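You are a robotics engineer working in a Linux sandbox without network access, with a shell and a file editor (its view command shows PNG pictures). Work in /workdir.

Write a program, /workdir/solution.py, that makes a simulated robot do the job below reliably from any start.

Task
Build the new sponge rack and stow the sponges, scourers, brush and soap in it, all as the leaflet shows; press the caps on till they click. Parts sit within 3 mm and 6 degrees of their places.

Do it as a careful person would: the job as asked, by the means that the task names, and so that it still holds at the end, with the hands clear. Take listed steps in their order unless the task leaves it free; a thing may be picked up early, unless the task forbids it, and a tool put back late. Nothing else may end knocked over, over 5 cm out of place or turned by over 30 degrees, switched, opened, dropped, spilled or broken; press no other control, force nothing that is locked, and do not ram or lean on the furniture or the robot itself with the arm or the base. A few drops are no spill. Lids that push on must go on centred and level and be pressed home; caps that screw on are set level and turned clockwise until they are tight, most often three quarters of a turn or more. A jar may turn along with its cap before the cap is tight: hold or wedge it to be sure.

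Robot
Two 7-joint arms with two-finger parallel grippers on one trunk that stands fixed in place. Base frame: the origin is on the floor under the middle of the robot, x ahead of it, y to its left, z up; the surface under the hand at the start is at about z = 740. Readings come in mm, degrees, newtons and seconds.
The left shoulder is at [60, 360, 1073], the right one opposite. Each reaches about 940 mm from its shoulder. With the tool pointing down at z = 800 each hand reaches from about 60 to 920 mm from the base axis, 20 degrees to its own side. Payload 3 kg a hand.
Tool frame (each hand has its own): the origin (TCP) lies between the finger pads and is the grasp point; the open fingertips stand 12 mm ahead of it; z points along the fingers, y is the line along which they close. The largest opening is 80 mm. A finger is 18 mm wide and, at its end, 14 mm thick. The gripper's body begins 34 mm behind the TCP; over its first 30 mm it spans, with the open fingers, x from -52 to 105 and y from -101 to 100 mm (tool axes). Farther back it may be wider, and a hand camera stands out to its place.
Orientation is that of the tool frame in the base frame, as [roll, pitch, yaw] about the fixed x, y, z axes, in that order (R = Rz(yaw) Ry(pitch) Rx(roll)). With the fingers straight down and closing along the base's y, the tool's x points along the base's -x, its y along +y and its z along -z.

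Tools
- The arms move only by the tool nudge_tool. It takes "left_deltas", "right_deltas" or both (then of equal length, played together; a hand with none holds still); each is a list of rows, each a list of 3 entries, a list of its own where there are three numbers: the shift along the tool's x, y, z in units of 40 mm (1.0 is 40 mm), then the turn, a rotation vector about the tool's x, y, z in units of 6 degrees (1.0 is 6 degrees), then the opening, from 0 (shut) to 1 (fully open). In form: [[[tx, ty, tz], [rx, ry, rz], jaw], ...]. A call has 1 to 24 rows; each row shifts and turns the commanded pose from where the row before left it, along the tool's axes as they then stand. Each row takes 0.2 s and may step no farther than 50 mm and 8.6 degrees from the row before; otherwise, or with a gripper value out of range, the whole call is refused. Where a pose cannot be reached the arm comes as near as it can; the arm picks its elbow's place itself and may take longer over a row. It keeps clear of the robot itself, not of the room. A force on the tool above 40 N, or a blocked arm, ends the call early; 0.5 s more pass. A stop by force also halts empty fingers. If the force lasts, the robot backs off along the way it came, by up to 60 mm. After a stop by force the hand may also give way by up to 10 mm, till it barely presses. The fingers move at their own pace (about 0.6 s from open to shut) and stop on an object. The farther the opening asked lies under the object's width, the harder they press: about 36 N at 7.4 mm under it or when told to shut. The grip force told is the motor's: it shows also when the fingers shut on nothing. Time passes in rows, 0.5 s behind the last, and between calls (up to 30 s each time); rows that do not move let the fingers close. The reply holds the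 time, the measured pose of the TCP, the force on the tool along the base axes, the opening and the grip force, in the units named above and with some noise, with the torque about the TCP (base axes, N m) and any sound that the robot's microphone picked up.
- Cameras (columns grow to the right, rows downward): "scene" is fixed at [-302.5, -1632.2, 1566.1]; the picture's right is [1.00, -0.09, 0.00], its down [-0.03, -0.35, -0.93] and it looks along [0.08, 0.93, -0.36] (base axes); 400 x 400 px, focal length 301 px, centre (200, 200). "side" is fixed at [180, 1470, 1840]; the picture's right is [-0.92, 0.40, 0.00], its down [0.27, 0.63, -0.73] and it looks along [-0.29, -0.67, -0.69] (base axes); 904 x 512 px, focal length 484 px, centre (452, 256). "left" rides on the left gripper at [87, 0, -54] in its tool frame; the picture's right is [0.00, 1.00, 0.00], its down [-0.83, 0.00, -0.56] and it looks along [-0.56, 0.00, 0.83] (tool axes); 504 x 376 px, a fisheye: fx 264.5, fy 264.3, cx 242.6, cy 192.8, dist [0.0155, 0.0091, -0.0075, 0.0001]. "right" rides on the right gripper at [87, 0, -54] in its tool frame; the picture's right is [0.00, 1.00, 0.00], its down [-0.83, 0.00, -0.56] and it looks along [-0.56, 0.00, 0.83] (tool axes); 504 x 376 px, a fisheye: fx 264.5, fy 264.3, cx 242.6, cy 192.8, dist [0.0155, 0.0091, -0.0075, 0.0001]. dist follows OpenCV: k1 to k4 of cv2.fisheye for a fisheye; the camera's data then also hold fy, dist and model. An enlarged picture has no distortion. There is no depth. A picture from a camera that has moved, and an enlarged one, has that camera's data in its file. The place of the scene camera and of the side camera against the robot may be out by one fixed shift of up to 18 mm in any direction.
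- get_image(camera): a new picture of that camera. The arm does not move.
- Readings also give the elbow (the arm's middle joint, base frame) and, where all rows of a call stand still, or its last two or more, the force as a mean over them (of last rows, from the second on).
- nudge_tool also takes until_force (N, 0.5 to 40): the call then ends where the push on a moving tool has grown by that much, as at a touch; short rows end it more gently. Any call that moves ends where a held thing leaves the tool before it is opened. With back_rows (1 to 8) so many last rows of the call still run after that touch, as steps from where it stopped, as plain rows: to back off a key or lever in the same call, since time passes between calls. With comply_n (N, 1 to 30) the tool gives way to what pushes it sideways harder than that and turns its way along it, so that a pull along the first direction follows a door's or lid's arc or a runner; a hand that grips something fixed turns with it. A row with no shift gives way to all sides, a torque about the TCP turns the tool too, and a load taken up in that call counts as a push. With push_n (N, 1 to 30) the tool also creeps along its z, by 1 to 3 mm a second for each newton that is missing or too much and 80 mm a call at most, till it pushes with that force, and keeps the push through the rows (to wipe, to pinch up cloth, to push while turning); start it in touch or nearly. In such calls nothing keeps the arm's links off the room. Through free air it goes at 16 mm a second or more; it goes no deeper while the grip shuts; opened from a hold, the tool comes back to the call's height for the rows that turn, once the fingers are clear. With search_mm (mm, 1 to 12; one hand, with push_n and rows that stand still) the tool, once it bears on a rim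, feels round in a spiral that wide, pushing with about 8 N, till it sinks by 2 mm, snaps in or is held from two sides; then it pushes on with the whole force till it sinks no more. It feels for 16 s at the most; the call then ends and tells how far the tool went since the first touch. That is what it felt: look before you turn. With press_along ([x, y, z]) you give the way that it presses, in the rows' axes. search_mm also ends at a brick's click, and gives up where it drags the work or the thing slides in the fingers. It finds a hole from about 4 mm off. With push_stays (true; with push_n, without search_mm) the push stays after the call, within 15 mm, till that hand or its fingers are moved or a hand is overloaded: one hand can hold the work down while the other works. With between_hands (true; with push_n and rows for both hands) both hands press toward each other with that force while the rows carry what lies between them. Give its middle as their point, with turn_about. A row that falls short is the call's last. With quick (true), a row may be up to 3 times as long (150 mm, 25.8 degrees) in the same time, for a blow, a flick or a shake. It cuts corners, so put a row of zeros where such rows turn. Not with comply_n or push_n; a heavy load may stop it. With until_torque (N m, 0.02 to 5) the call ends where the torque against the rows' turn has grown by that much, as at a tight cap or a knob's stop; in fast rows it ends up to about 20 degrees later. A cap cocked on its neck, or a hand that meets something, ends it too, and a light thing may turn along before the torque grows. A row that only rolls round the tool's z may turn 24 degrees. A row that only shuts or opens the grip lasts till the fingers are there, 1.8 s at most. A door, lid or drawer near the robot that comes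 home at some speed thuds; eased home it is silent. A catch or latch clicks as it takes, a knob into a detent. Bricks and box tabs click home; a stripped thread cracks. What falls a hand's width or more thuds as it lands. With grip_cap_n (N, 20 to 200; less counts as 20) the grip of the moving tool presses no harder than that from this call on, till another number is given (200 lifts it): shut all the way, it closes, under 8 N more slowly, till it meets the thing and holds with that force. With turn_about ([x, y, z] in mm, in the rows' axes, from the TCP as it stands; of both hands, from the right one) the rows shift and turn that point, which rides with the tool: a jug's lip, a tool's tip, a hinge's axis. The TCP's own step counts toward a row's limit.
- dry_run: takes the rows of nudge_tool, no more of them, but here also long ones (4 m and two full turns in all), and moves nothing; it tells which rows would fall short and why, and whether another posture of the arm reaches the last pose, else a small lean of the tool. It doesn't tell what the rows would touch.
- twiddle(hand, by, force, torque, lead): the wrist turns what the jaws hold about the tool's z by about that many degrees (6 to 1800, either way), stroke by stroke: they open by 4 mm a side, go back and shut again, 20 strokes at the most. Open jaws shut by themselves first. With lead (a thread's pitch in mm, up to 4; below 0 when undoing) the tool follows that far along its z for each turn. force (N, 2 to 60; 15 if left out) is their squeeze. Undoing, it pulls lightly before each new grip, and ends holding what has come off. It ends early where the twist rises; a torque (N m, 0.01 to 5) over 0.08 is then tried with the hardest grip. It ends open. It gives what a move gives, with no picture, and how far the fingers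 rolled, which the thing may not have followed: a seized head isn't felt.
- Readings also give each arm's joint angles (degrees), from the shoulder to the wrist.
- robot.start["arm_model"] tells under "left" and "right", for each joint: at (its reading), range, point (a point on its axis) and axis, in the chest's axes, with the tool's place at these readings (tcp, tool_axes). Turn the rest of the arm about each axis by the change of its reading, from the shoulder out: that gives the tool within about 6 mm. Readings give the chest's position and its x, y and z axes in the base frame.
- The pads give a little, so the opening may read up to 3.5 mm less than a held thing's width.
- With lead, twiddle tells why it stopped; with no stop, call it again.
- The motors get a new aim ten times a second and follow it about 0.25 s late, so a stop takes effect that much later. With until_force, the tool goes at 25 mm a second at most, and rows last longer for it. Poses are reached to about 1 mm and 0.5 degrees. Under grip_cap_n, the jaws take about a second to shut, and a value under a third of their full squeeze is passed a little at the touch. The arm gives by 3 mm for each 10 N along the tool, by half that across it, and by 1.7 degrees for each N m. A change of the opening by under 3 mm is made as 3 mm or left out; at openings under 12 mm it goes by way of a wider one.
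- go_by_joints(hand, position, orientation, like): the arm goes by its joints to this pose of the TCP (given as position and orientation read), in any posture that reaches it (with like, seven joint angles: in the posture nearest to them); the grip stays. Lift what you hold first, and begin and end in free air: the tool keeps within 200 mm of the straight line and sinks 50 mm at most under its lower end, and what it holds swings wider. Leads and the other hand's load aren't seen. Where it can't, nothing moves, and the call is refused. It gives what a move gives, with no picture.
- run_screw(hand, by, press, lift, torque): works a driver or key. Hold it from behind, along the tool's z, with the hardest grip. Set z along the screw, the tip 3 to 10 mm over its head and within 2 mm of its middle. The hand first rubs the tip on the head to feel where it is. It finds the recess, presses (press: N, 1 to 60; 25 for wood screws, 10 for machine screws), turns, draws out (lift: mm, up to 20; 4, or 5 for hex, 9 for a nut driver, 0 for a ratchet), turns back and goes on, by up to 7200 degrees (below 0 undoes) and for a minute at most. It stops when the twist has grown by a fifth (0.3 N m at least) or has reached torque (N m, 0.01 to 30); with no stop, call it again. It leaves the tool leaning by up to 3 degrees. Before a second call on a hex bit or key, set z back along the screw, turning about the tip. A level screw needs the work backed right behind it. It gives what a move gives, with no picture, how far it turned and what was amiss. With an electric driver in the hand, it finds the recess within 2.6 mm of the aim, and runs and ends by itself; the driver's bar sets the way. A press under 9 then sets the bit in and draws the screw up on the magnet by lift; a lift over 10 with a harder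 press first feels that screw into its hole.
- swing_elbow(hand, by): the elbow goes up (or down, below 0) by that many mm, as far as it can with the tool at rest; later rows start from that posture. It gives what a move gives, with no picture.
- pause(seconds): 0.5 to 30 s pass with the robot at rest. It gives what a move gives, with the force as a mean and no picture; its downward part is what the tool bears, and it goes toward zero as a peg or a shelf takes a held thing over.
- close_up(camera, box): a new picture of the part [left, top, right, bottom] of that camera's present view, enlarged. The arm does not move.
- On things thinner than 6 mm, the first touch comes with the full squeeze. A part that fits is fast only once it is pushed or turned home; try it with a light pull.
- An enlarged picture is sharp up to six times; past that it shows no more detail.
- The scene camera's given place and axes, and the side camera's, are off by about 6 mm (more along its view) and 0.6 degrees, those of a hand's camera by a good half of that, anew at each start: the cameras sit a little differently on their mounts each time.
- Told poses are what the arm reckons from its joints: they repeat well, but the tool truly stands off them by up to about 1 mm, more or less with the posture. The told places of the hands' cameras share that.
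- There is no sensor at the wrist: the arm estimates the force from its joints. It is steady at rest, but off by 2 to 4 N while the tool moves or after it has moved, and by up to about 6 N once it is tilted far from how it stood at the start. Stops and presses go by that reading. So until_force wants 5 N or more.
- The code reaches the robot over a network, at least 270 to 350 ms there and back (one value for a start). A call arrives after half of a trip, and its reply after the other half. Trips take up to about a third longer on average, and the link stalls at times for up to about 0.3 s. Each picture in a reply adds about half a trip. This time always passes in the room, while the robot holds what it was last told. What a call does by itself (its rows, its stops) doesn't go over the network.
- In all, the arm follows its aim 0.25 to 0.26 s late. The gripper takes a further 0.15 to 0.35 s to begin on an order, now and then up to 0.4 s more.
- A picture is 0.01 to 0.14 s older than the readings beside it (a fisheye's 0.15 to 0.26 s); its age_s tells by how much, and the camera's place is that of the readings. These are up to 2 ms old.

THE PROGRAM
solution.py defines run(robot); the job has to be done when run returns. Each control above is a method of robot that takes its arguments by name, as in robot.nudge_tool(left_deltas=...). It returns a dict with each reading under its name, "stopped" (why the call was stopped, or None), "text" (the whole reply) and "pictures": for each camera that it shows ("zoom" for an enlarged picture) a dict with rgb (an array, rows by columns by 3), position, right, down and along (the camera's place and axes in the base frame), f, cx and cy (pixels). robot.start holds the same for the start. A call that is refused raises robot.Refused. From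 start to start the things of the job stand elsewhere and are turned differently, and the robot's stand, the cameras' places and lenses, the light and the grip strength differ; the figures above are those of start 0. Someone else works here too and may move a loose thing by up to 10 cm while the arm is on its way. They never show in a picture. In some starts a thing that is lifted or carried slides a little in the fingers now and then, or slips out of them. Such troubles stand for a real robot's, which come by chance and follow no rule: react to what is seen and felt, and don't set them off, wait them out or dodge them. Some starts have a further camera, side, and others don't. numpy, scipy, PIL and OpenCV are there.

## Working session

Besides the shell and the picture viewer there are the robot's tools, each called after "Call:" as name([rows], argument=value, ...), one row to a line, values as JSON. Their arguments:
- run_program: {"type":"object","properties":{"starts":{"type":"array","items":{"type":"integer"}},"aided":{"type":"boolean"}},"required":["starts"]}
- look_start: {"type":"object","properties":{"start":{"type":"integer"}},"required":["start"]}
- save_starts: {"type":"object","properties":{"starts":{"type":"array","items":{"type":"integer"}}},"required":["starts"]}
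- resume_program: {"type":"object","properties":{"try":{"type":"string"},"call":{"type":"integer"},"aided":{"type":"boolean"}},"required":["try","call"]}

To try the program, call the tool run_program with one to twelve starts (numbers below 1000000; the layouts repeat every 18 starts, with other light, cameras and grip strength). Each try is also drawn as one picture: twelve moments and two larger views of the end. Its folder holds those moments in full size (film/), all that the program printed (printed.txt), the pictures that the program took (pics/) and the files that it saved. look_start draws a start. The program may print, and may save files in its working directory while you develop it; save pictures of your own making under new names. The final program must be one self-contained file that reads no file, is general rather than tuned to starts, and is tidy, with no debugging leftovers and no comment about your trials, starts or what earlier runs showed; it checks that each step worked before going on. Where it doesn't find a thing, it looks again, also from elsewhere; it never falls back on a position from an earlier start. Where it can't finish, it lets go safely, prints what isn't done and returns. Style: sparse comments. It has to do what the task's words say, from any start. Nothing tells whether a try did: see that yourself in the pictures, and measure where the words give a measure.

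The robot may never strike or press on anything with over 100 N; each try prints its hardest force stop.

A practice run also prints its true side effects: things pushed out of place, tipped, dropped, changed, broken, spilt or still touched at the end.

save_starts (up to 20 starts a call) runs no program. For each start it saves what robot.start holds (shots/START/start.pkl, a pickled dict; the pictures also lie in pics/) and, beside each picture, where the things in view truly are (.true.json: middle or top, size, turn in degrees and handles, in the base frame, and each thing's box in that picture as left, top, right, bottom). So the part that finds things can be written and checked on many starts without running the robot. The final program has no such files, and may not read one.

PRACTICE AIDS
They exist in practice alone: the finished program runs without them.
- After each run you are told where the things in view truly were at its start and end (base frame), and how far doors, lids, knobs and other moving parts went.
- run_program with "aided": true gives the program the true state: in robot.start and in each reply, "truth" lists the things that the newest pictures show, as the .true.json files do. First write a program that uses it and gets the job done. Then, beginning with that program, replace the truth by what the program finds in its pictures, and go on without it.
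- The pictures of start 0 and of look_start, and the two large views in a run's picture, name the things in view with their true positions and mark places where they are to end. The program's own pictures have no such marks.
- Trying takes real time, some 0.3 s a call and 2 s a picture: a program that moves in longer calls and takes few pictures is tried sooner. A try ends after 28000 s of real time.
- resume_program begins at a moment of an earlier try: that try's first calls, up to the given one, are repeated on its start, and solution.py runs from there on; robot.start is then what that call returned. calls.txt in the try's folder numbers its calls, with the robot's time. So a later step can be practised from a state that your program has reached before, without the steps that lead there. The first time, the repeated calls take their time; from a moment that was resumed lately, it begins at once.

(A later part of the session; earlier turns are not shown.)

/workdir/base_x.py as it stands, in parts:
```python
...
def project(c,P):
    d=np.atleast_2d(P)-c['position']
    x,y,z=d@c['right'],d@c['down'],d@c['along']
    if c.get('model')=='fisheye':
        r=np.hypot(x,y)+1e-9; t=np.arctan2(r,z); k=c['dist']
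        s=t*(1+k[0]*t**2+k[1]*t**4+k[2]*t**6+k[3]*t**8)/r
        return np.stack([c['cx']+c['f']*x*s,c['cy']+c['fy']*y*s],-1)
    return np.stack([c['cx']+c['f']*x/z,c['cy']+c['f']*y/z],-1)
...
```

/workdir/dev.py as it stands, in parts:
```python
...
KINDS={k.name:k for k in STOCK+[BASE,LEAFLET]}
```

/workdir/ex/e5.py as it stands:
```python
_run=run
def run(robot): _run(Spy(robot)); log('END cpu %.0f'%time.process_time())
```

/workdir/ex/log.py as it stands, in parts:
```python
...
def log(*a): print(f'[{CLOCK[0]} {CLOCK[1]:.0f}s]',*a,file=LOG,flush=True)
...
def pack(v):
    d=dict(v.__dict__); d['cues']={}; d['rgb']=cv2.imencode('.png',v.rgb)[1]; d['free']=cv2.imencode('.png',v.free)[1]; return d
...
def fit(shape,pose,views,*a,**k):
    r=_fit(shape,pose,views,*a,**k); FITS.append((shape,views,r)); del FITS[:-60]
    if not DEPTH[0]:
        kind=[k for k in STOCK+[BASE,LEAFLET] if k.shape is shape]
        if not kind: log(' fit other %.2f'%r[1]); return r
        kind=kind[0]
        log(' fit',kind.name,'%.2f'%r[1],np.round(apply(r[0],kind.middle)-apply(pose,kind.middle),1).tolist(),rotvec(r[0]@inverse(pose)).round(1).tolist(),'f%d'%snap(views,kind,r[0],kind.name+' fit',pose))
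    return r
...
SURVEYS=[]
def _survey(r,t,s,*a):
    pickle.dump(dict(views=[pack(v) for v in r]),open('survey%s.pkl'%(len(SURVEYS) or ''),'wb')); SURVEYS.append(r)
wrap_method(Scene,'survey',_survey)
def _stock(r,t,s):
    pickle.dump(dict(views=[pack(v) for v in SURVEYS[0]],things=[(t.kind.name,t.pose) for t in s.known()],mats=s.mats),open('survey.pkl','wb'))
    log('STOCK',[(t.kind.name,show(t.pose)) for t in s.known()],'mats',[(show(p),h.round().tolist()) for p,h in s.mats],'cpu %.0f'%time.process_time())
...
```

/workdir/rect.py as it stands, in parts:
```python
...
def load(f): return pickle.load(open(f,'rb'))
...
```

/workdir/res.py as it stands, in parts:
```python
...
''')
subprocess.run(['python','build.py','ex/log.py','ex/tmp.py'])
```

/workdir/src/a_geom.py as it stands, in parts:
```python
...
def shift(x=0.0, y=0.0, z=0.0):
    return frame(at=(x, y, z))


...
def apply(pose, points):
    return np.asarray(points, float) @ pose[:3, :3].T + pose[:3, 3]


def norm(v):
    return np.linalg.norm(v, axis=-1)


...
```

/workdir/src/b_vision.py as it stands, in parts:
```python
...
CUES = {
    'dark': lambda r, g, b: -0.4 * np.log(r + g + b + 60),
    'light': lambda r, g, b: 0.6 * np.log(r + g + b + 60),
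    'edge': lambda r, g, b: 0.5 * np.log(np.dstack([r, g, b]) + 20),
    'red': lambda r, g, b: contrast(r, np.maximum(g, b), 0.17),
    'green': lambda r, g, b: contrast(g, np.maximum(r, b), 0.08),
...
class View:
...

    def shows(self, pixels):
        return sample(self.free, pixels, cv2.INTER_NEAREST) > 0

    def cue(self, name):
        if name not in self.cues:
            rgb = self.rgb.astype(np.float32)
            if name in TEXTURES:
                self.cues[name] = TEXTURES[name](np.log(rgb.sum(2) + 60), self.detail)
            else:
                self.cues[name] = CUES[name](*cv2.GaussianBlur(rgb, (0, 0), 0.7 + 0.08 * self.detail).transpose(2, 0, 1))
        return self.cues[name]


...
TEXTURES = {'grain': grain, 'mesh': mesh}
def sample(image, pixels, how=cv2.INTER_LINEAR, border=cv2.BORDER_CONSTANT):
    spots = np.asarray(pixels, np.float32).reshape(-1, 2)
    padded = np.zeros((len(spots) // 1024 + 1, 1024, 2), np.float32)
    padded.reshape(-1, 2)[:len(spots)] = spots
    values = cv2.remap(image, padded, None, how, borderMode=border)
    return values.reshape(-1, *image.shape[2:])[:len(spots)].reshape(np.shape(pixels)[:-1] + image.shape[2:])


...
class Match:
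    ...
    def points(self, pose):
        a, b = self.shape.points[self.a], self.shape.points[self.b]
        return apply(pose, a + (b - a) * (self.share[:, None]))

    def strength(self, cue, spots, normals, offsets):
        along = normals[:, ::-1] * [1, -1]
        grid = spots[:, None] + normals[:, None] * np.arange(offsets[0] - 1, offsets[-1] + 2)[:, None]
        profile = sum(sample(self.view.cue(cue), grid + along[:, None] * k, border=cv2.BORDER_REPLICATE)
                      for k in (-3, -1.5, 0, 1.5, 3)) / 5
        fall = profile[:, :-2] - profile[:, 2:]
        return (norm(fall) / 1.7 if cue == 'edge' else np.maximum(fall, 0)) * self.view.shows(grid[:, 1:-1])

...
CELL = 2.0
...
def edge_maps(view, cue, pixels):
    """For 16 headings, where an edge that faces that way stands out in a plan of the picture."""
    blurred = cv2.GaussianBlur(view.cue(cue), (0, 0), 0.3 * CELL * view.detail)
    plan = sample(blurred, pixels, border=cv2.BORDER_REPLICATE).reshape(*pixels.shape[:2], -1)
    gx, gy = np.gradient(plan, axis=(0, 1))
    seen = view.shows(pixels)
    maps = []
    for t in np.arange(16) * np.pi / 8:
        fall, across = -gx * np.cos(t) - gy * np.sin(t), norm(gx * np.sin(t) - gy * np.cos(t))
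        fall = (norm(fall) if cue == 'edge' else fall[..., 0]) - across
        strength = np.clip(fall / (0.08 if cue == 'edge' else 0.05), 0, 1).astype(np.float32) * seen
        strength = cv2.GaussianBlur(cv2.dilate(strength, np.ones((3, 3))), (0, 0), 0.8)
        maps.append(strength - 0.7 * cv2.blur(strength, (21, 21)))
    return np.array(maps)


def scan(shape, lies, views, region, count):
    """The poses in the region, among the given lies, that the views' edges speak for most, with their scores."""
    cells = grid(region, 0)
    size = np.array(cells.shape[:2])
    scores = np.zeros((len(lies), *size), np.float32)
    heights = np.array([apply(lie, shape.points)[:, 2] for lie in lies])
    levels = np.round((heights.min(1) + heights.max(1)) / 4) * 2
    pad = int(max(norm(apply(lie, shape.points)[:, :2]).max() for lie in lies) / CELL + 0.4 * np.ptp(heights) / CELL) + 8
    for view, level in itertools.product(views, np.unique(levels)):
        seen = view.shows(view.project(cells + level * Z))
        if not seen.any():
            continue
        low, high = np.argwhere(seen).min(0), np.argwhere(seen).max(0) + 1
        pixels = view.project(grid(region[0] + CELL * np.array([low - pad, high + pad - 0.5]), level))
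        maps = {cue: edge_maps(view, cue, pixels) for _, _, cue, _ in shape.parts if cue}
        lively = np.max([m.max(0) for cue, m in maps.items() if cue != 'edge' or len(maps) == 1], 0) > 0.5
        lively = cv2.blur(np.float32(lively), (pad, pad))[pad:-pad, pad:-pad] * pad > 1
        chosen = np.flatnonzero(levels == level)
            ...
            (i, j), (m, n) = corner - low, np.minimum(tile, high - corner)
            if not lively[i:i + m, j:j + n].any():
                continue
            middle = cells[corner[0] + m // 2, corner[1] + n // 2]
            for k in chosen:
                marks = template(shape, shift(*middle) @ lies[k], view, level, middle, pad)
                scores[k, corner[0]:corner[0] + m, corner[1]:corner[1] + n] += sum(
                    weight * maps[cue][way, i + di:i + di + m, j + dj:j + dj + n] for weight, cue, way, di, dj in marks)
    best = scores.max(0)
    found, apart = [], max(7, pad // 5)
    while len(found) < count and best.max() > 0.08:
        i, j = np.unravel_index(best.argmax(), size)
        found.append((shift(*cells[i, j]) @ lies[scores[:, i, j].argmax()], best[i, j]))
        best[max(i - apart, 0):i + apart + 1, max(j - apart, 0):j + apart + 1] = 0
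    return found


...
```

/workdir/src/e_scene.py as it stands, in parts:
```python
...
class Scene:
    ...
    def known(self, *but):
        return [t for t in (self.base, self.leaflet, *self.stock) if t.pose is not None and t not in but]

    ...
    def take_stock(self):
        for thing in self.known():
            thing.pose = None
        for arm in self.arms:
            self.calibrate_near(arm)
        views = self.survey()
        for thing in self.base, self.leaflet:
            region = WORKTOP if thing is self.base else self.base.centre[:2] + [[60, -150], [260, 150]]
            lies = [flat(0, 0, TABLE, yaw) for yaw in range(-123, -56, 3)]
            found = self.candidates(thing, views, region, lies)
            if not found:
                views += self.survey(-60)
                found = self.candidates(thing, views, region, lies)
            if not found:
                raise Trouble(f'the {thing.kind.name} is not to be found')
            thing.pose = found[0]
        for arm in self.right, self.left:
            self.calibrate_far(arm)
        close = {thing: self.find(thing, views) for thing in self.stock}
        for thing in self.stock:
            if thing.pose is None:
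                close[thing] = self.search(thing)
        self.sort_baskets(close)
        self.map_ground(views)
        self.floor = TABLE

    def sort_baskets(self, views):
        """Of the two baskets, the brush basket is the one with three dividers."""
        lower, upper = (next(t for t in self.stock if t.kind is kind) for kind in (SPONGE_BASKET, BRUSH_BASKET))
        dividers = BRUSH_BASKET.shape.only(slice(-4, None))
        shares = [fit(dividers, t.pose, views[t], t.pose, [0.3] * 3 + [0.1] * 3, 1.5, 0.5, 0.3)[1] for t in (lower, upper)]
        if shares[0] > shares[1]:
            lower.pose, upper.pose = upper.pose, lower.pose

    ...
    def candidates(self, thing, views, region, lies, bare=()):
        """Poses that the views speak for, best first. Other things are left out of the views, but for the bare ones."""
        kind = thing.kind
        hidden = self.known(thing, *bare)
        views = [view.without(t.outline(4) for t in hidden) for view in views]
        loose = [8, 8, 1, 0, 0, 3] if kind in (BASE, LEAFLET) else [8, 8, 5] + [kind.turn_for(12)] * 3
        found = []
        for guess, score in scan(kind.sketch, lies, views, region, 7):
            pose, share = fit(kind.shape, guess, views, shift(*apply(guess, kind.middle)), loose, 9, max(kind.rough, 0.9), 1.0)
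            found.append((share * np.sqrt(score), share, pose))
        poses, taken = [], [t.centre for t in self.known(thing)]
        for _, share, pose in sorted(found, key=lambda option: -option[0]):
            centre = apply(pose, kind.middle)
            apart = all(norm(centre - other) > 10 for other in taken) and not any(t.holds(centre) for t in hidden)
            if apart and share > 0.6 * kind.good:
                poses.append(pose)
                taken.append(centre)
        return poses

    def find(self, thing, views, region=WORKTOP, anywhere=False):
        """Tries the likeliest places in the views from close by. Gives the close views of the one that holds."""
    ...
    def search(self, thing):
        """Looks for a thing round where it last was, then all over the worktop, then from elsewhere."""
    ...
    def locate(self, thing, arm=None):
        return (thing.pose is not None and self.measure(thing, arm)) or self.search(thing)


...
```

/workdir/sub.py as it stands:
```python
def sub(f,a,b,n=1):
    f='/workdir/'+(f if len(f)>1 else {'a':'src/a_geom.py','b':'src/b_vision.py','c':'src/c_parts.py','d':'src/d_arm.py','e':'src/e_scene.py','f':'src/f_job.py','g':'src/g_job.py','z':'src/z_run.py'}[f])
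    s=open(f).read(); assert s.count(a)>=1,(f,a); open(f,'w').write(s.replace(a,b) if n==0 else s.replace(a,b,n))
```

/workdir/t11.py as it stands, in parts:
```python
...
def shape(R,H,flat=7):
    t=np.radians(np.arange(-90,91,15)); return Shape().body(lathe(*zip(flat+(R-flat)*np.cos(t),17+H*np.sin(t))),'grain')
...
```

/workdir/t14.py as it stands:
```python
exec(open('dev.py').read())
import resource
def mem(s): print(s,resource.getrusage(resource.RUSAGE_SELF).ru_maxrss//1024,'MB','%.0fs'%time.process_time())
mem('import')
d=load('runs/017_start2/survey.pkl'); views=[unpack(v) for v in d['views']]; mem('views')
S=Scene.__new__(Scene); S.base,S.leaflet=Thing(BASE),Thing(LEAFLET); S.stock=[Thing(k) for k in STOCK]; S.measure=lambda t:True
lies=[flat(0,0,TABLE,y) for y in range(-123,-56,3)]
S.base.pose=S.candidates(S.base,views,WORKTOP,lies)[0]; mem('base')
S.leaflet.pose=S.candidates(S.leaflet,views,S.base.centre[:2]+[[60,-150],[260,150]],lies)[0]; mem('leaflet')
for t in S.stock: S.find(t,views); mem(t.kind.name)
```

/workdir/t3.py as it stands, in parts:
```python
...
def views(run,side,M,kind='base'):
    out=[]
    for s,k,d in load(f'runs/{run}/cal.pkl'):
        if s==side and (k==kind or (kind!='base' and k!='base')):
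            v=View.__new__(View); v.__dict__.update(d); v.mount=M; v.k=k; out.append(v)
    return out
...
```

```bash
cd /workdir && python - <<'E'
from sub import sub
sub('b','''    def cue(self, name):
        if name not in self.cues:
            rgb = self.rgb.astype(np.float32)
            if name in TEXTURES:
                self.cues[name] = TEXTURES[name](np.log(rgb.sum(2) + 60), self.detail)
            else:
                self.cues[name] = CUES[name](*cv2.GaussianBlur(rgb, (0, 0), 0.7 + 0.08 * self.detail).transpose(2, 0, 1))
        return self.cues[name]
''','''    def cue(self, name, pixels, blur=0.0):
        """The named cue's values at the pixels."""
        if name not in self.cues:
            rgb = self.rgb.astype(np.float32)
            if name in TEXTURES:
                image = TEXTURES[name](np.log(rgb.sum(2) + 60), self.detail)
            else:
                image = CUES[name](*cv2.GaussianBlur(rgb, (0, 0), 0.7 + 0.08 * self.detail).transpose(2, 0, 1))
            self.cues[name] = np.int16(image * 4000)
        image = cv2.GaussianBlur(self.cues[name], (0, 0), blur) if blur else self.cues[name]
        return sample(image, pixels, border=cv2.BORDER_REPLICATE) / np.float32(4000)
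''')
sub('b','''        profile = sum(sample(self.view.cue(cue), grid + along[:, None] * k, border=cv2.BORDER_REPLICATE)
                      for k in (-3, -1.5, 0, 1.5, 3)) / 5
''','''        profile = sum(self.view.cue(cue, grid + along[:, None] * k) for k in (-3, -1.5, 0, 1.5, 3)) / 5
''')
sub('b','''    blurred = cv2.GaussianBlur(view.cue(cue), (0, 0), 0.3 * CELL * view.detail)
    plan = sample(blurred, pixels, border=cv2.BORDER_REPLICATE).reshape(*pixels.shape[:2], -1)
''','''    plan = view.cue(cue, pixels, 0.3 * CELL * view.detail).reshape(*pixels.shape[:2], -1)
''')
sub('b','''    maps = []
    for t in np.arange(16) * np.pi / 8:
''','''    maps = np.empty((16, *seen.shape), np.float32)
    for k, t in enumerate(np.arange(16, dtype=np.float32) * np.pi / 8):
''')
sub('b','''        maps.append(strength - 0.7 * cv2.blur(strength, (21, 21)))
    return np.array(maps)
''','''        maps[k] = strength - 0.7 * cv2.blur(strength, (21, 21))
    return maps
''')
sub('b','''    best = scores.max(0)
''','''        view.cues.clear()
    best = scores.max(0)
''')
sub('b','''    for view, level in itertools.product(views, np.unique(levels)):
''','''    for view, level in itertools.product(views, np.unique(levels)):
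''')
sub('b','''        view.cues.clear()
    best''','''        if level == levels.max():
            view.cues.clear()
    best''')
sub('e','''            pose, share = fit(kind.shape, guess, views, shift(*apply(guess, kind.middle)), loose, 9, max(kind.rough, 0.9), 1.0)
            found.append((share * np.sqrt(score), share, pose))
''','''            near = [view.cropped(apply(guess, kind.hull), 30) for view in views]
            pose, share = fit(kind.shape, guess, [view for view in near if view.free.any()] or near[:1],
                              shift(*apply(guess, kind.middle)), loose, 9, max(kind.rough, 0.9), 1.0)
            found.append((share * np.sqrt(score), share, pose))
''')
sub('b','''    def shows(self''','''    def cropped(self, points, margin):
        """The part of the picture round the points."""
        pixels, size, other = self.project(points), np.array(self.free.shape[::-1]), copy.copy(self)
        low = np.clip(pixels.min(0) - margin * self.detail, 0, size - 16).astype(int)
        high = np.clip(pixels.max(0) + margin * self.detail, low + 16, size).astype(int)
        window = slice(low[1], high[1]), slice(low[0], high[0])
        other.rgb, other.free, other.centre, other.cues = self.rgb[window], self.free[window].copy(), self.centre - low, {}
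        return other

    def shows(self''')
sub('e','''        close = {thing: self.find(thing, views) for thing in self.stock}
        for thing in self.stock:
            if thing.pose is None:
                close[thing] = self.search(thing)
        self.sort_baskets(close)
''','''        for thing in self.stock:
            self.find(thing, views)
        for thing in self.stock:
            if thing.pose is None:
                self.search(thing)
        self.sort_baskets()
''')
sub('e','def sort_baskets(self, views):','def sort_baskets(self):')
sub('e','fit(dividers, t.pose, views[t], t.pose,','fit(dividers, t.pose, self.locate(t), t.pose,')
sub('e','''        shares = [fit(dividers, t.pose, self.locate(t), t.pose, [0.3] * 3 + [0.1] * 3, 1.5, 0.5, 0.3)[1] for t in (lower, upper)]
''','''        views = {t: self.locate(t) for t in (lower, upper)}
        shares = [fit(dividers, t.pose, views[t], t.pose, [0.3] * 3 + [0.1] * 3, 1.5, 0.5, 0.3)[1] for t in views]
''')
sub('e',"[view for view in near if view.free.any()] or near[:1],\n                              shift(","near, shift(")
sub('ex/log.py',"SURVEYS.append(r)","SURVEYS.append(0)")
sub('ex/log.py',"pickle.dump(dict(views=[pack(v) for v in SURVEYS[0]],things=[(t.kind.name,t.pose) for t in s.known()],mats=s.mats),open('survey.pkl','wb'))","d=pickle.load(open('survey.pkl','rb')); d.update(things=[(t.kind.name,t.pose) for t in s.known()],mats=s.mats); pickle.dump(d,open('survey.pkl','wb'))")
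sub('ex/log.py',"FITS.append((shape,views,r)); del FITS[:-60]","FITS.append((shape,views if len(views)<2 else None,r)); del FITS[:-60]")
sub('ex/e5.py',"%time.process_time())","%time.process_time(),'MB',__import__('resource').getrusage(0).ru_maxrss//1024)")
E
cat >> t14.py <<'E'
old=dict()
for n,p in d['things']: old.setdefault(n,[]).append(apply(p,KINDS[n].middle))
print([(t.kind.name,round(min(norm(t.centre-c) for c in old[t.kind.name]))) for t in S.known()])
E
python t14.py | tr '\n' ';'
```

```text
import 136 MB 3s;views 146 MB 3s;base 349 MB 19s;leaflet 349 MB 29s;sponge basket 349 MB 37s;brush basket 349 MB 46s;yellow sponge 349 MB 48s;green sponge 349 MB 50s;red sponge 349 MB 52s;blue sponge 349 MB 54s;brush 349 MB 57s;soap 349 MB 63s;cap 349 MB 68s;cap 349 MB 72s;scourer 349 MB 74s;scourer 349 MB 76s;drip pan 349 MB 82s;tall post 349 MB 89s;tall post 349 MB 95s;short post 349 MB 101s;short post 349 MB 107s;[('base', 0), ('leaflet', 1), ('sponge basket', 1), ('brush basket', 3), ('yellow sponge', 2), ('green sponge', 3), ('red sponge', 2), ('blue sponge', 1), ('brush', 4), ('soap', 2), ('cap', 2), ('cap', 8), ('scourer', 3), ('scourer', 5), ('drip pan', 1), ('tall post', 1), ('tall post', 2), ('short post', 1), ('short post', 1)];
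```

Call:
run_program(starts=[4,5,6,11,12,16], aided=true)

```text
start 4: the program ran to its end; ended at 1120 s after 461 calls; force stops 0; side effects: none; picture: runs/019_start4/film.png
truly, at the start (base frame, mm): rack base middle [573.0, 90.0, 753.0], turned -89.0 degrees; drip pan middle [352.0, 171.0, 758.0], turned -80.0 degrees; sponge basket middle [495.0, 354.0, 765.0], turned 3.0 degrees; brush basket middle [513.0, 541.0, 765.0], turned -1.0 degrees; short post middle [457.0, 154.0, 786.0], turned -87.0 degrees; tall post middle [454.0, 214.0, 804.0], turned -87.0 degrees; short post middle [462.0, 64.0, 786.0], turned -87.0 degrees; tall post middle [466.0, 4.0, 804.0], turned -87.0 degrees; yellow dish sponge middle [450.0, -150.0, 764.0], turned -87.0 degrees; green dish sponge middle [560.0, -307.0, 764.0], turned -27.0 degrees; red dish sponge middle [450.0, -270.0, 762.0], turned -88.0 degrees; blue dish sponge middle [669.0, -351.0, 759.0], turned -78.0 degrees; soap dispenser middle [618.0, -210.0, 801.0], turned 156.0 degrees; pot brush middle [368.0, -197.0, 778.0], turned 89.0 degrees; wire scourer middle [627.0, -125.0, 767.0], turned -90.0 degrees; wire scourer middle [718.0, -208.0, 757.0], turned -20.0 degrees
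truly, at the end (base frame, mm): rack base middle [573.0, 90.0, 753.0], turned -89.0 degrees; drip pan middle [573.0, 90.0, 755.0], turned 91.0 degrees; sponge basket middle [572.0, 90.0, 786.0], turned 91.0 degrees; brush basket middle [513.0, 541.0, 765.0], turned -1.0 degrees; short post middle [570.0, 224.0, 783.0], turned -88.0 degrees; tall post middle [454.0, 214.0, 804.0], turned -87.0 degrees; short post middle [575.0, -44.0, 783.0], turned -85.0 degrees; tall post middle [466.0, 4.0, 804.0], turned -87.0 degrees; yellow dish sponge middle [572.0, 146.0, 788.0], turned -89.0 degrees; green dish sponge middle [560.0, -307.0, 764.0], turned -27.0 degrees; red dish sponge middle [574.0, 31.0, 786.0], turned -89.0 degrees; blue dish sponge middle [574.0, 31.0, 809.0], turned -89.0 degrees; soap dispenser middle [618.0, -210.0, 801.0], turned 156.0 degrees; pot brush middle [368.0, -197.0, 778.0], turned 89.0 degrees; wire scourer middle [627.0, -125.0, 767.0], turned -90.0 degrees; wire scourer middle [718.0, -208.0, 757.0], turned -20.0 degrees
the fingers have no proper hold of the yellow sponge; trying again
no hand can bring the green sponge to its place; trying again
no hand can bring the green sponge to its place; trying again
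no hand can bring the green sponge to its place; trying again
no hand can bring the green sponge to its place; trying again
no hand can bring the green sponge to its place; trying again
no hand can bring the green sponge to its place; trying again
no hand can bring the green sponge to its place; trying again
no hand can bring the green sponge to its place; trying again
no hand can bring the green sponge to its place; trying again
Cannot go on: the green sponge will not go into its place
Not done: the green sponge is not in the rack; the tall post is not in the rack; the tall post is not in the rack; the brush basket is not in the rack; the cap is not in the rack; the cap is not in the rack; the scourer is not in the rack; the scourer is not in the rack; the brush is not in the rack; the soap is not in the rack

start 5: the program ran to its end; ended at 1083 s after 448 calls; force stops 0; side effects: none; picture: runs/019_start5/film.png
truly, at the start (base frame, mm): rack base middle [558.0, 147.0, 753.0], turned -91.0 degrees; drip pan middle [382.0, 150.0, 758.0], turned -90.0 degrees; sponge basket middle [486.0, 400.0, 765.0], turned 3.0 degrees; brush basket middle [521.0, 589.0, 765.0], turned 38.0 degrees; short post middle [456.0, 195.0, 786.0], turned -90.0 degrees; tall post middle [456.0, 255.0, 804.0], turned -90.0 degrees; short post middle [456.0, 105.0, 786.0], turned -90.0 degrees; tall post middle [456.0, 45.0, 804.0], turned -90.0 degrees; yellow dish sponge middle [450.0, -100.0, 764.0], turned -87.0 degrees; green dish sponge middle [545.0, -253.0, 764.0], turned 102.0 degrees; red dish sponge middle [440.0, -312.0, 759.0], turned 83.0 degrees; blue dish sponge middle [544.0, -117.0, 761.0], turned -58.0 degrees; soap dispenser middle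 [627.0, -250.0, 801.0], turned -90.0 degrees; pot brush middle [440.0, -221.0, 778.0], turned 45.0 degrees; wire scourer middle [657.0, -57.0, 767.0], turned 97.0 degrees; wire scourer middle [720.0, -169.0, 757.0], turned 146.0 degrees
truly, at the end (base frame, mm): rack base middle [558.0, 147.0, 753.0], turned -91.0 degrees; drip pan middle [557.0, 148.0, 755.0], turned 89.0 degrees; sponge basket middle [559.0, 147.0, 786.0], turned 89.0 degrees; brush basket middle [521.0, 589.0, 765.0], turned 38.0 degrees; short post middle [561.0, 281.0, 783.0], turned -78.0 degrees; tall post middle [456.0, 255.0, 804.0], turned -90.0 degrees; short post middle [556.0, 13.0, 783.0], turned -95.0 degrees; tall post middle [456.0, 45.0, 804.0], turned -90.0 degrees; yellow dish sponge middle [559.0, 204.0, 788.0], turned -91.0 degrees; green dish sponge middle [545.0, -253.0, 764.0], turned 102.0 degrees; red dish sponge middle [559.0, 89.0, 786.0], turned 89.0 degrees; blue dish sponge middle [558.0, 90.0, 809.0], turned -91.0 degrees; soap dispenser middle [627.0, -250.0, 801.0], turned -90.0 degrees; pot brush middle [440.0, -221.0, 778.0], turned 45.0 degrees; wire scourer middle [657.0, -57.0, 767.0], turned 97.0 degrees; wire scourer middle [720.0, -169.0, 757.0], turned 146.0 degrees
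no hand can bring the green sponge to its place; trying again
no hand can bring the green sponge to its place; trying again
no hand can bring the green sponge to its place; trying again
no hand can bring the green sponge to its place; trying again
no hand can bring the green sponge to its place; trying again
no hand can bring the green sponge to its place; trying again
no hand can bring the green sponge to its place; trying again
no hand can bring the green sponge to its place; trying again
no hand can bring the green sponge to its place; trying again
Cannot go on: the green sponge will not go into its place
Not done: the green sponge is not in the rack; the tall post is not in the rack; the tall post is not in the rack; the brush basket is not in the rack; the cap is not in the rack; the cap is not in the rack; the scourer is not in the rack; the scourer is not in the rack; the brush is not in the rack; the soap is not in the rack

start 6: the program ran to its end; ended at 2403 s after 1027 calls; force stops 0; side effects: none; picture: runs/019_start6/film.png
truly, at the start (base frame, mm): rack base middle [523.0, 110.0, 753.0], turned -89.0 degrees; drip pan middle [327.0, 67.0, 758.0], turned -92.0 degrees; sponge basket middle [445.0, 355.0, 765.0], turned 3.0 degrees; brush basket middle [503.0, 543.0, 765.0], turned -28.0 degrees; short post middle [402.0, 154.0, 786.0], turned -87.0 degrees; tall post middle [399.0, 214.0, 804.0], turned -87.0 degrees; short post middle [406.0, 64.0, 786.0], turned -87.0 degrees; tall post middle [408.0, 4.0, 804.0], turned -87.0 degrees; yellow dish sponge middle [400.0, -150.0, 764.0], turned -87.0 degrees; green dish sponge middle [484.0, -323.0, 764.0], turned -115.0 degrees; red dish sponge middle [400.0, -270.0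, 762.0], turned -88.0 degrees; blue dish sponge middle [490.0, -150.0, 761.0], turned -93.0 degrees; soap dispenser middle [668.0, -168.0, 791.0], turned 49.0 degrees; pot brush middle [270.0, -306.0, 772.0], turned 170.0 degrees; wire scourer middle [584.0, -156.0, 767.0], turned -54.0 degrees; wire scourer middle [663.0, -259.0, 757.0], turned -38.0 degrees
truly, at the end (base frame, mm): rack base middle [523.0, 110.0, 753.0], turned -89.0 degrees; drip pan middle [524.0, 111.0, 755.0], turned 91.0 degrees; sponge basket middle [523.0, 110.0, 786.0], turned 91.0 degrees; brush basket middle [523.0, 110.0, 884.0], turned -89.0 degrees; short post middle [520.0, 244.0, 783.0], turned -85.0 degrees; tall post middle [521.0, 244.0, 855.0], turned -93.0 degrees; short post middle [526.0, -24.0, 783.0], turned -84.0 degrees; tall post middle [526.0, -24.0, 855.0], turned -87.0 degrees; yellow dish sponge middle [522.0, 167.0, 788.0], turned -89.0 degrees; green dish sponge middle [523.0, 167.0, 816.0], turned -89.0 degrees; red dish sponge middle [524.0, 53.0, 786.0], turned -89.0 degrees; blue dish sponge middle [524.0, 52.0, 809.0], turned -89.0 degrees; soap dispenser middle [255.0, 174.0, 763.0], turned -79.0 degrees; pot brush middle [270.0, -306.0, 772.0], turned 170.0 degrees; wire scourer middle [522.0, 79.0, 889.0], turned -7.0 degrees; wire scourer middle [523.0, 23.0, 889.0], turned -6.0 degrees
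no clear way for the left arm; trying again
the red sponge is no longer where it was; trying again
the left arm was stopped: stopped in row 1 (left hand): the held thing left the tool; the commanded pose is now the measured one; trying again
the brush is not between the fingers; trying again
the brush is not between the fingers; trying again
the brush is not between the fingers; trying again
the brush is not between the fingers; trying again
the brush is not between the fingers; trying again
the brush is not between the fingers; trying again
the brush is not between the fingers; trying again
the brush is not between the fingers; trying again
the brush is not between the fingers; trying again
Cannot go on: the brush will not go into its place
Not done: the brush is not in the rack

start 11: the program ran to its end; ended at 1009 s after 445 calls; force stops 1, the hardest at 40 N; side effects: none; picture: runs/019_start11/film.png
truly, at the start (base frame, mm): rack base middle [619.0, 209.0, 753.0], turned -85.0 degrees; drip pan middle [422.0, 210.0, 758.0], turned -92.0 degrees; sponge basket middle [540.0, 451.0, 765.0], turned 2.0 degrees; brush basket middle [473.0, 570.0, 765.0], turned -2.0 degrees; short post middle [497.0, 253.0, 786.0], turned -92.0 degrees; tall post middle [499.0, 313.0, 804.0], turned -92.0 degrees; short post middle [495.0, 163.0, 786.0], turned -92.0 degrees; tall post middle [493.0, 103.0, 804.0], turned -92.0 degrees; yellow dish sponge middle [677.0, -206.0, 764.0], turned -81.0 degrees; green dish sponge middle [590.0, -170.0, 764.0], turned -92.0 degrees; red dish sponge middle [500.0, -170.0, 762.0], turned -88.0 degrees; blue dish sponge middle [590.0, -50.0, 761.0], turned -93.0 degrees; soap dispenser middle [775.0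, -122.0, 791.0], turned 77.0 degrees; pot brush middle [417.0, -266.0, 772.0], turned -174.0 degrees; wire scourer middle [677.0, -25.0, 767.0], turned -90.0 degrees; wire scourer middle [677.0, -110.0, 767.0], turned -90.0 degrees
truly, at the end (base frame, mm): rack base middle [619.0, 209.0, 753.0], turned -85.0 degrees; drip pan middle [620.0, 209.0, 755.0], turned 95.0 degrees; sponge basket middle [619.0, 209.0, 786.0], turned -85.0 degrees; brush basket middle [473.0, 570.0, 765.0], turned -2.0 degrees; short post middle [606.0, 342.0, 783.0], turned -84.0 degrees; tall post middle [499.0, 313.0, 804.0], turned -92.0 degrees; short post middle [631.0, 76.0, 783.0], turned -87.0 degrees; tall post middle [493.0, 103.0, 804.0], turned -92.0 degrees; yellow dish sponge middle [614.0, 269.0, 788.0], turned -85.0 degrees; green dish sponge middle [590.0, -170.0, 764.0], turned -92.0 degrees; red dish sponge middle [500.0, -170.0, 762.0], turned -88.0 degrees; blue dish sponge middle [590.0, -50.0, 761.0], turned -93.0 degrees; soap dispenser middle [775.0, -122.0, 791.0], turned 77.0 degrees; pot brush middle [417.0, -266.0, 772.0], turned -174.0 degrees; wire scourer middle [677.0, -25.0, 767.0], turned -90.0 degrees; wire scourer middle [677.0, -110.0, 767.0], turned -90.0 degrees
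no hand can bring the red sponge to its place; trying again
no hand can bring the red sponge to its place; trying again
no hand can bring the red sponge to its place; trying again
no hand can bring the red sponge to its place; trying again
no hand can bring the red sponge to its place; trying again
no hand can bring the red sponge to its place; trying again
no hand can bring the red sponge to its place; trying again
no hand can bring the red sponge to its place; trying again
no hand can bring the red sponge to its place; trying again
Cannot go on: the red sponge will not go into its place
Not done: the red sponge is not in the rack; the green sponge is not in the rack; the blue sponge is not in the rack; the tall post is not in the rack; the tall post is not in the rack; the brush basket is not in the rack; the cap is not in the rack; the cap is not in the rack; the scourer is not in the rack; the scourer is not in the rack; the brush is not in the rack; the soap is not in the rack

start 12: the program ran to its end; ended at 1591 s after 678 calls; force stops 1, the hardest at 40 N; side effects: none; picture: runs/019_start12/film.png
truly, at the start (base frame, mm): rack base middle [506.0, 303.0, 753.0], turned -90.0 degrees; drip pan middle [332.0, 300.0, 758.0], turned -90.0 degrees; sponge basket middle [439.0, 553.0, 765.0], turned -6.0 degrees; brush basket middle [421.0, 718.0, 765.0], turned 173.0 degrees; short post middle [406.0, 345.0, 786.0], turned -90.0 degrees; tall post middle [406.0, 405.0, 804.0], turned -90.0 degrees; short post middle [406.0, 255.0, 786.0], turned -90.0 degrees; tall post middle [406.0, 195.0, 804.0], turned -90.0 degrees; yellow dish sponge middle [315.0, -116.0, 764.0], turned -178.0 degrees; green dish sponge middle [490.0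, -70.0, 764.0], turned -92.0 degrees; red dish sponge middle [400.0, -70.0, 762.0], turned -88.0 degrees; blue dish sponge middle [490.0, 50.0, 761.0], turned -93.0 degrees; soap dispenser middle [595.0, 100.0, 801.0], turned 16.0 degrees; pot brush middle [277.0, -30.0, 773.0], turned 121.0 degrees; wire scourer middle [658.0, 2.0, 757.0], turned 48.0 degrees; wire scourer middle [635.0, -89.0, 761.0], turned -121.0 degrees
truly, at the end (base frame, mm): rack base middle [507.0, 303.0, 753.0], turned -90.0 degrees; drip pan middle [505.0, 303.0, 755.0], turned -90.0 degrees; sponge basket middle [507.0, 303.0, 786.0], turned -90.0 degrees; brush basket middle [507.0, 303.0, 884.0], turned 90.0 degrees; short post middle [506.0, 437.0, 783.0], turned -91.0 degrees; tall post middle [506.0, 437.0, 855.0], turned -86.0 degrees; short post middle [507.0, 169.0, 783.0], turned -125.0 degrees; tall post middle [506.0, 169.0, 855.0], turned -86.0 degrees; yellow dish sponge middle [507.0, 363.0, 788.0], turned -90.0 degrees; green dish sponge middle [506.0, 360.0, 816.0], turned -90.0 degrees; red dish sponge middle [507.0, 245.0, 786.0], turned -90.0 degrees; blue dish sponge middle [507.0, 246.0, 809.0], turned -90.0 degrees; soap dispenser middle [595.0, 100.0, 801.0], turned 16.0 degrees; pot brush middle [276.0, -30.0, 773.0], turned 121.0 degrees; wire scourer middle [658.0, 2.0, 757.0], turned 48.0 degrees; wire scourer middle [635.0, -89.0, 761.0], turned -121.0 degrees
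the left arm was stopped: stopped in row 1 (left hand): the held thing left the tool; the commanded pose is now the measured one; trying again
no hand can bring the cap to its place; trying again
no hand can bring the cap to its place; trying again
no hand can bring the cap to its place; trying again
no hand can bring the cap to its place; trying again
no hand can bring the cap to its place; trying again
no hand can bring the cap to its place; trying again
no hand can bring the cap to its place; trying again
no hand can bring the cap to its place; trying again
no hand can bring the cap to its place; trying again
Cannot go on: the cap will not go into its place
Not done: the cap is not in the rack; the scourer is not in the rack; the scourer is not in the rack; the brush is not in the rack; the soap is not in the rack

start 16: the program ran to its end; ended at 2539 s after 1294 calls; force stops 0; side effects: caddy soap on the floor; picture: runs/019_start16/film.png
truly, at the start (base frame, mm): rack base middle [519.0, 92.0, 753.0], turned -89.0 degrees; drip pan middle [332.0, 100.0, 758.0], turned -90.0 degrees; sponge basket middle [444.0, 348.0, 765.0], turned 5.0 degrees; brush basket middle [429.0, 504.0, 765.0], turned 0.0 degrees; short post middle [406.0, 145.0, 786.0], turned -90.0 degrees; tall post middle [406.0, 205.0, 804.0], turned -90.0 degrees; short post middle [406.0, 55.0, 786.0], turned -90.0 degrees; tall post middle [406.0, -5.0, 804.0], turned -90.0 degrees; yellow dish sponge middle [359.0, -180.0, 764.0], turned -176.0 degrees; green dish sponge middle [492.0, -361.0, 761.0], turned -123.0 degrees; red dish sponge middle [400.0, -270.0, 762.0], turned -88.0 degrees; blue dish sponge middle [480.0, -193.0, 761.0], turned 98.0 degrees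; soap dispenser middle [683.0, -295.0, 760.0], turned 90.0 degrees; pot brush middle [277.0, -275.0, 773.0], turned 12.0 degrees; wire scourer middle [577.0, -125.0, 767.0], turned -90.0 degrees; wire scourer middle [646.0, -215.0, 757.0], turned -73.0 degrees
truly, at the end (base frame, mm): rack base middle [519.0, 92.0, 753.0], turned -89.0 degrees; drip pan middle [519.0, 92.0, 755.0], turned -89.0 degrees; sponge basket middle [520.0, 92.0, 786.0], turned 91.0 degrees; brush basket middle [520.0, 92.0, 884.0], turned -89.0 degrees; short post middle [517.0, 226.0, 783.0], turned -77.0 degrees; tall post middle [517.0, 226.0, 855.0], turned -88.0 degrees; short post middle [522.0, -42.0, 783.0], turned -89.0 degrees; tall post middle [522.0, -43.0, 855.0], turned -89.0 degrees; yellow dish sponge middle [519.0, 149.0, 788.0], turned 91.0 degrees; green dish sponge middle [519.0, 149.0, 816.0], turned -89.0 degrees; red dish sponge middle [521.0, 33.0, 786.0], turned -89.0 degrees; blue dish sponge middle [520.0, 34.0, 809.0], turned 91.0 degrees; soap dispenser middle [607.0, -540.0, 21.0], turned -32.0 degrees; pot brush middle [277.0, -275.0, 773.0], turned 12.0 degrees; wire scourer middle [521.0, 62.0, 889.0], turned -89.0 degrees; wire scourer middle [521.0, 3.0, 889.0], turned -11.0 degrees
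the left arm fell short; trying again
the right arm was stopped: stopped in row 3 (right hand): the held thing left the tool; the commanded pose is now the measured one; trying again
the soap is not to be found; trying again
no hand can bring the soap to its place; trying again
no hand can bring the soap to its place; trying again
no hand can bring the soap to its place; trying again
no hand can bring the soap to its place; trying again
no hand can bring the soap to its place; trying again
no hand can bring the soap to its place; trying again
no hand can bring the soap to its place; trying again
Cannot go on: the soap will not go into its place
Not done: the brush is not in the rack; the soap is not in the rack
```

```bash
cd /workdir; ls; wc -l src/*.py; cat lg.sh; cat sh.py; tail -5 mem.log
```

```text
M0L.npy
base_x.py
build.py
dev.py
err.py
ex
lg.sh
mem.log
mont.py
p.py
p2.py
pics
rect.py
res.py
runs
sh.py
shots
sim.py
solution.py
src
src_old
start0
sub.py
t1.py
t10.py
t11.py
t12.py
t13.py
t14.py
t2.py
t3.py
t4.py
t5.py
t6.py
t7.py
t8.py
t9.py
tr.py
v
  108 src/a_geom.py
  392 src/b_vision.py
  165 src/c_parts.py
  265 src/d_arm.py
  348 src/e_scene.py
  185 src/f_job.py
  278 src/g_job.py
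    9 src/z_run.py
 1750 total
#!/bin/bash
# lg.sh RUN [pattern]
f=$(ls -d /workdir/runs/$1 | tail -1)/log.txt
sed -E 's/^\[([0-9]*) [0-9]*s\] */\1 /; s/np\.float64//g; s/, /,/g; s/\.0([],])/\1/g' $f | grep -E "${2:-.}" | cut -c1-${3:-170}
import sys,glob
from PIL import Image
d=sorted(glob.glob(f'/workdir/runs/{sys.argv[1]}*'))[-1] if not sys.argv[1].startswith('runs') else sys.argv[1]
ims=[]
for n in sys.argv[2:]:
    i=Image.open(f'{d}/f{int(n):03d}.jpg'); ims+=[i.crop((x,0,x+504,504)) for x in range(0,i.width,504)]
c=min(4,len(ims)); k=1 if len(ims)<=4 else .75; s=int(504*k)
M=Image.new('RGB',(s*c,s*((len(ims)+c-1)//c)))
for n,i in enumerate(ims): M.paste(i.resize((s,s)),(s*(n%c),s*(n//c)))
M.save('/workdir/v/a.png')
bash: line 23: setsid: command not found
```

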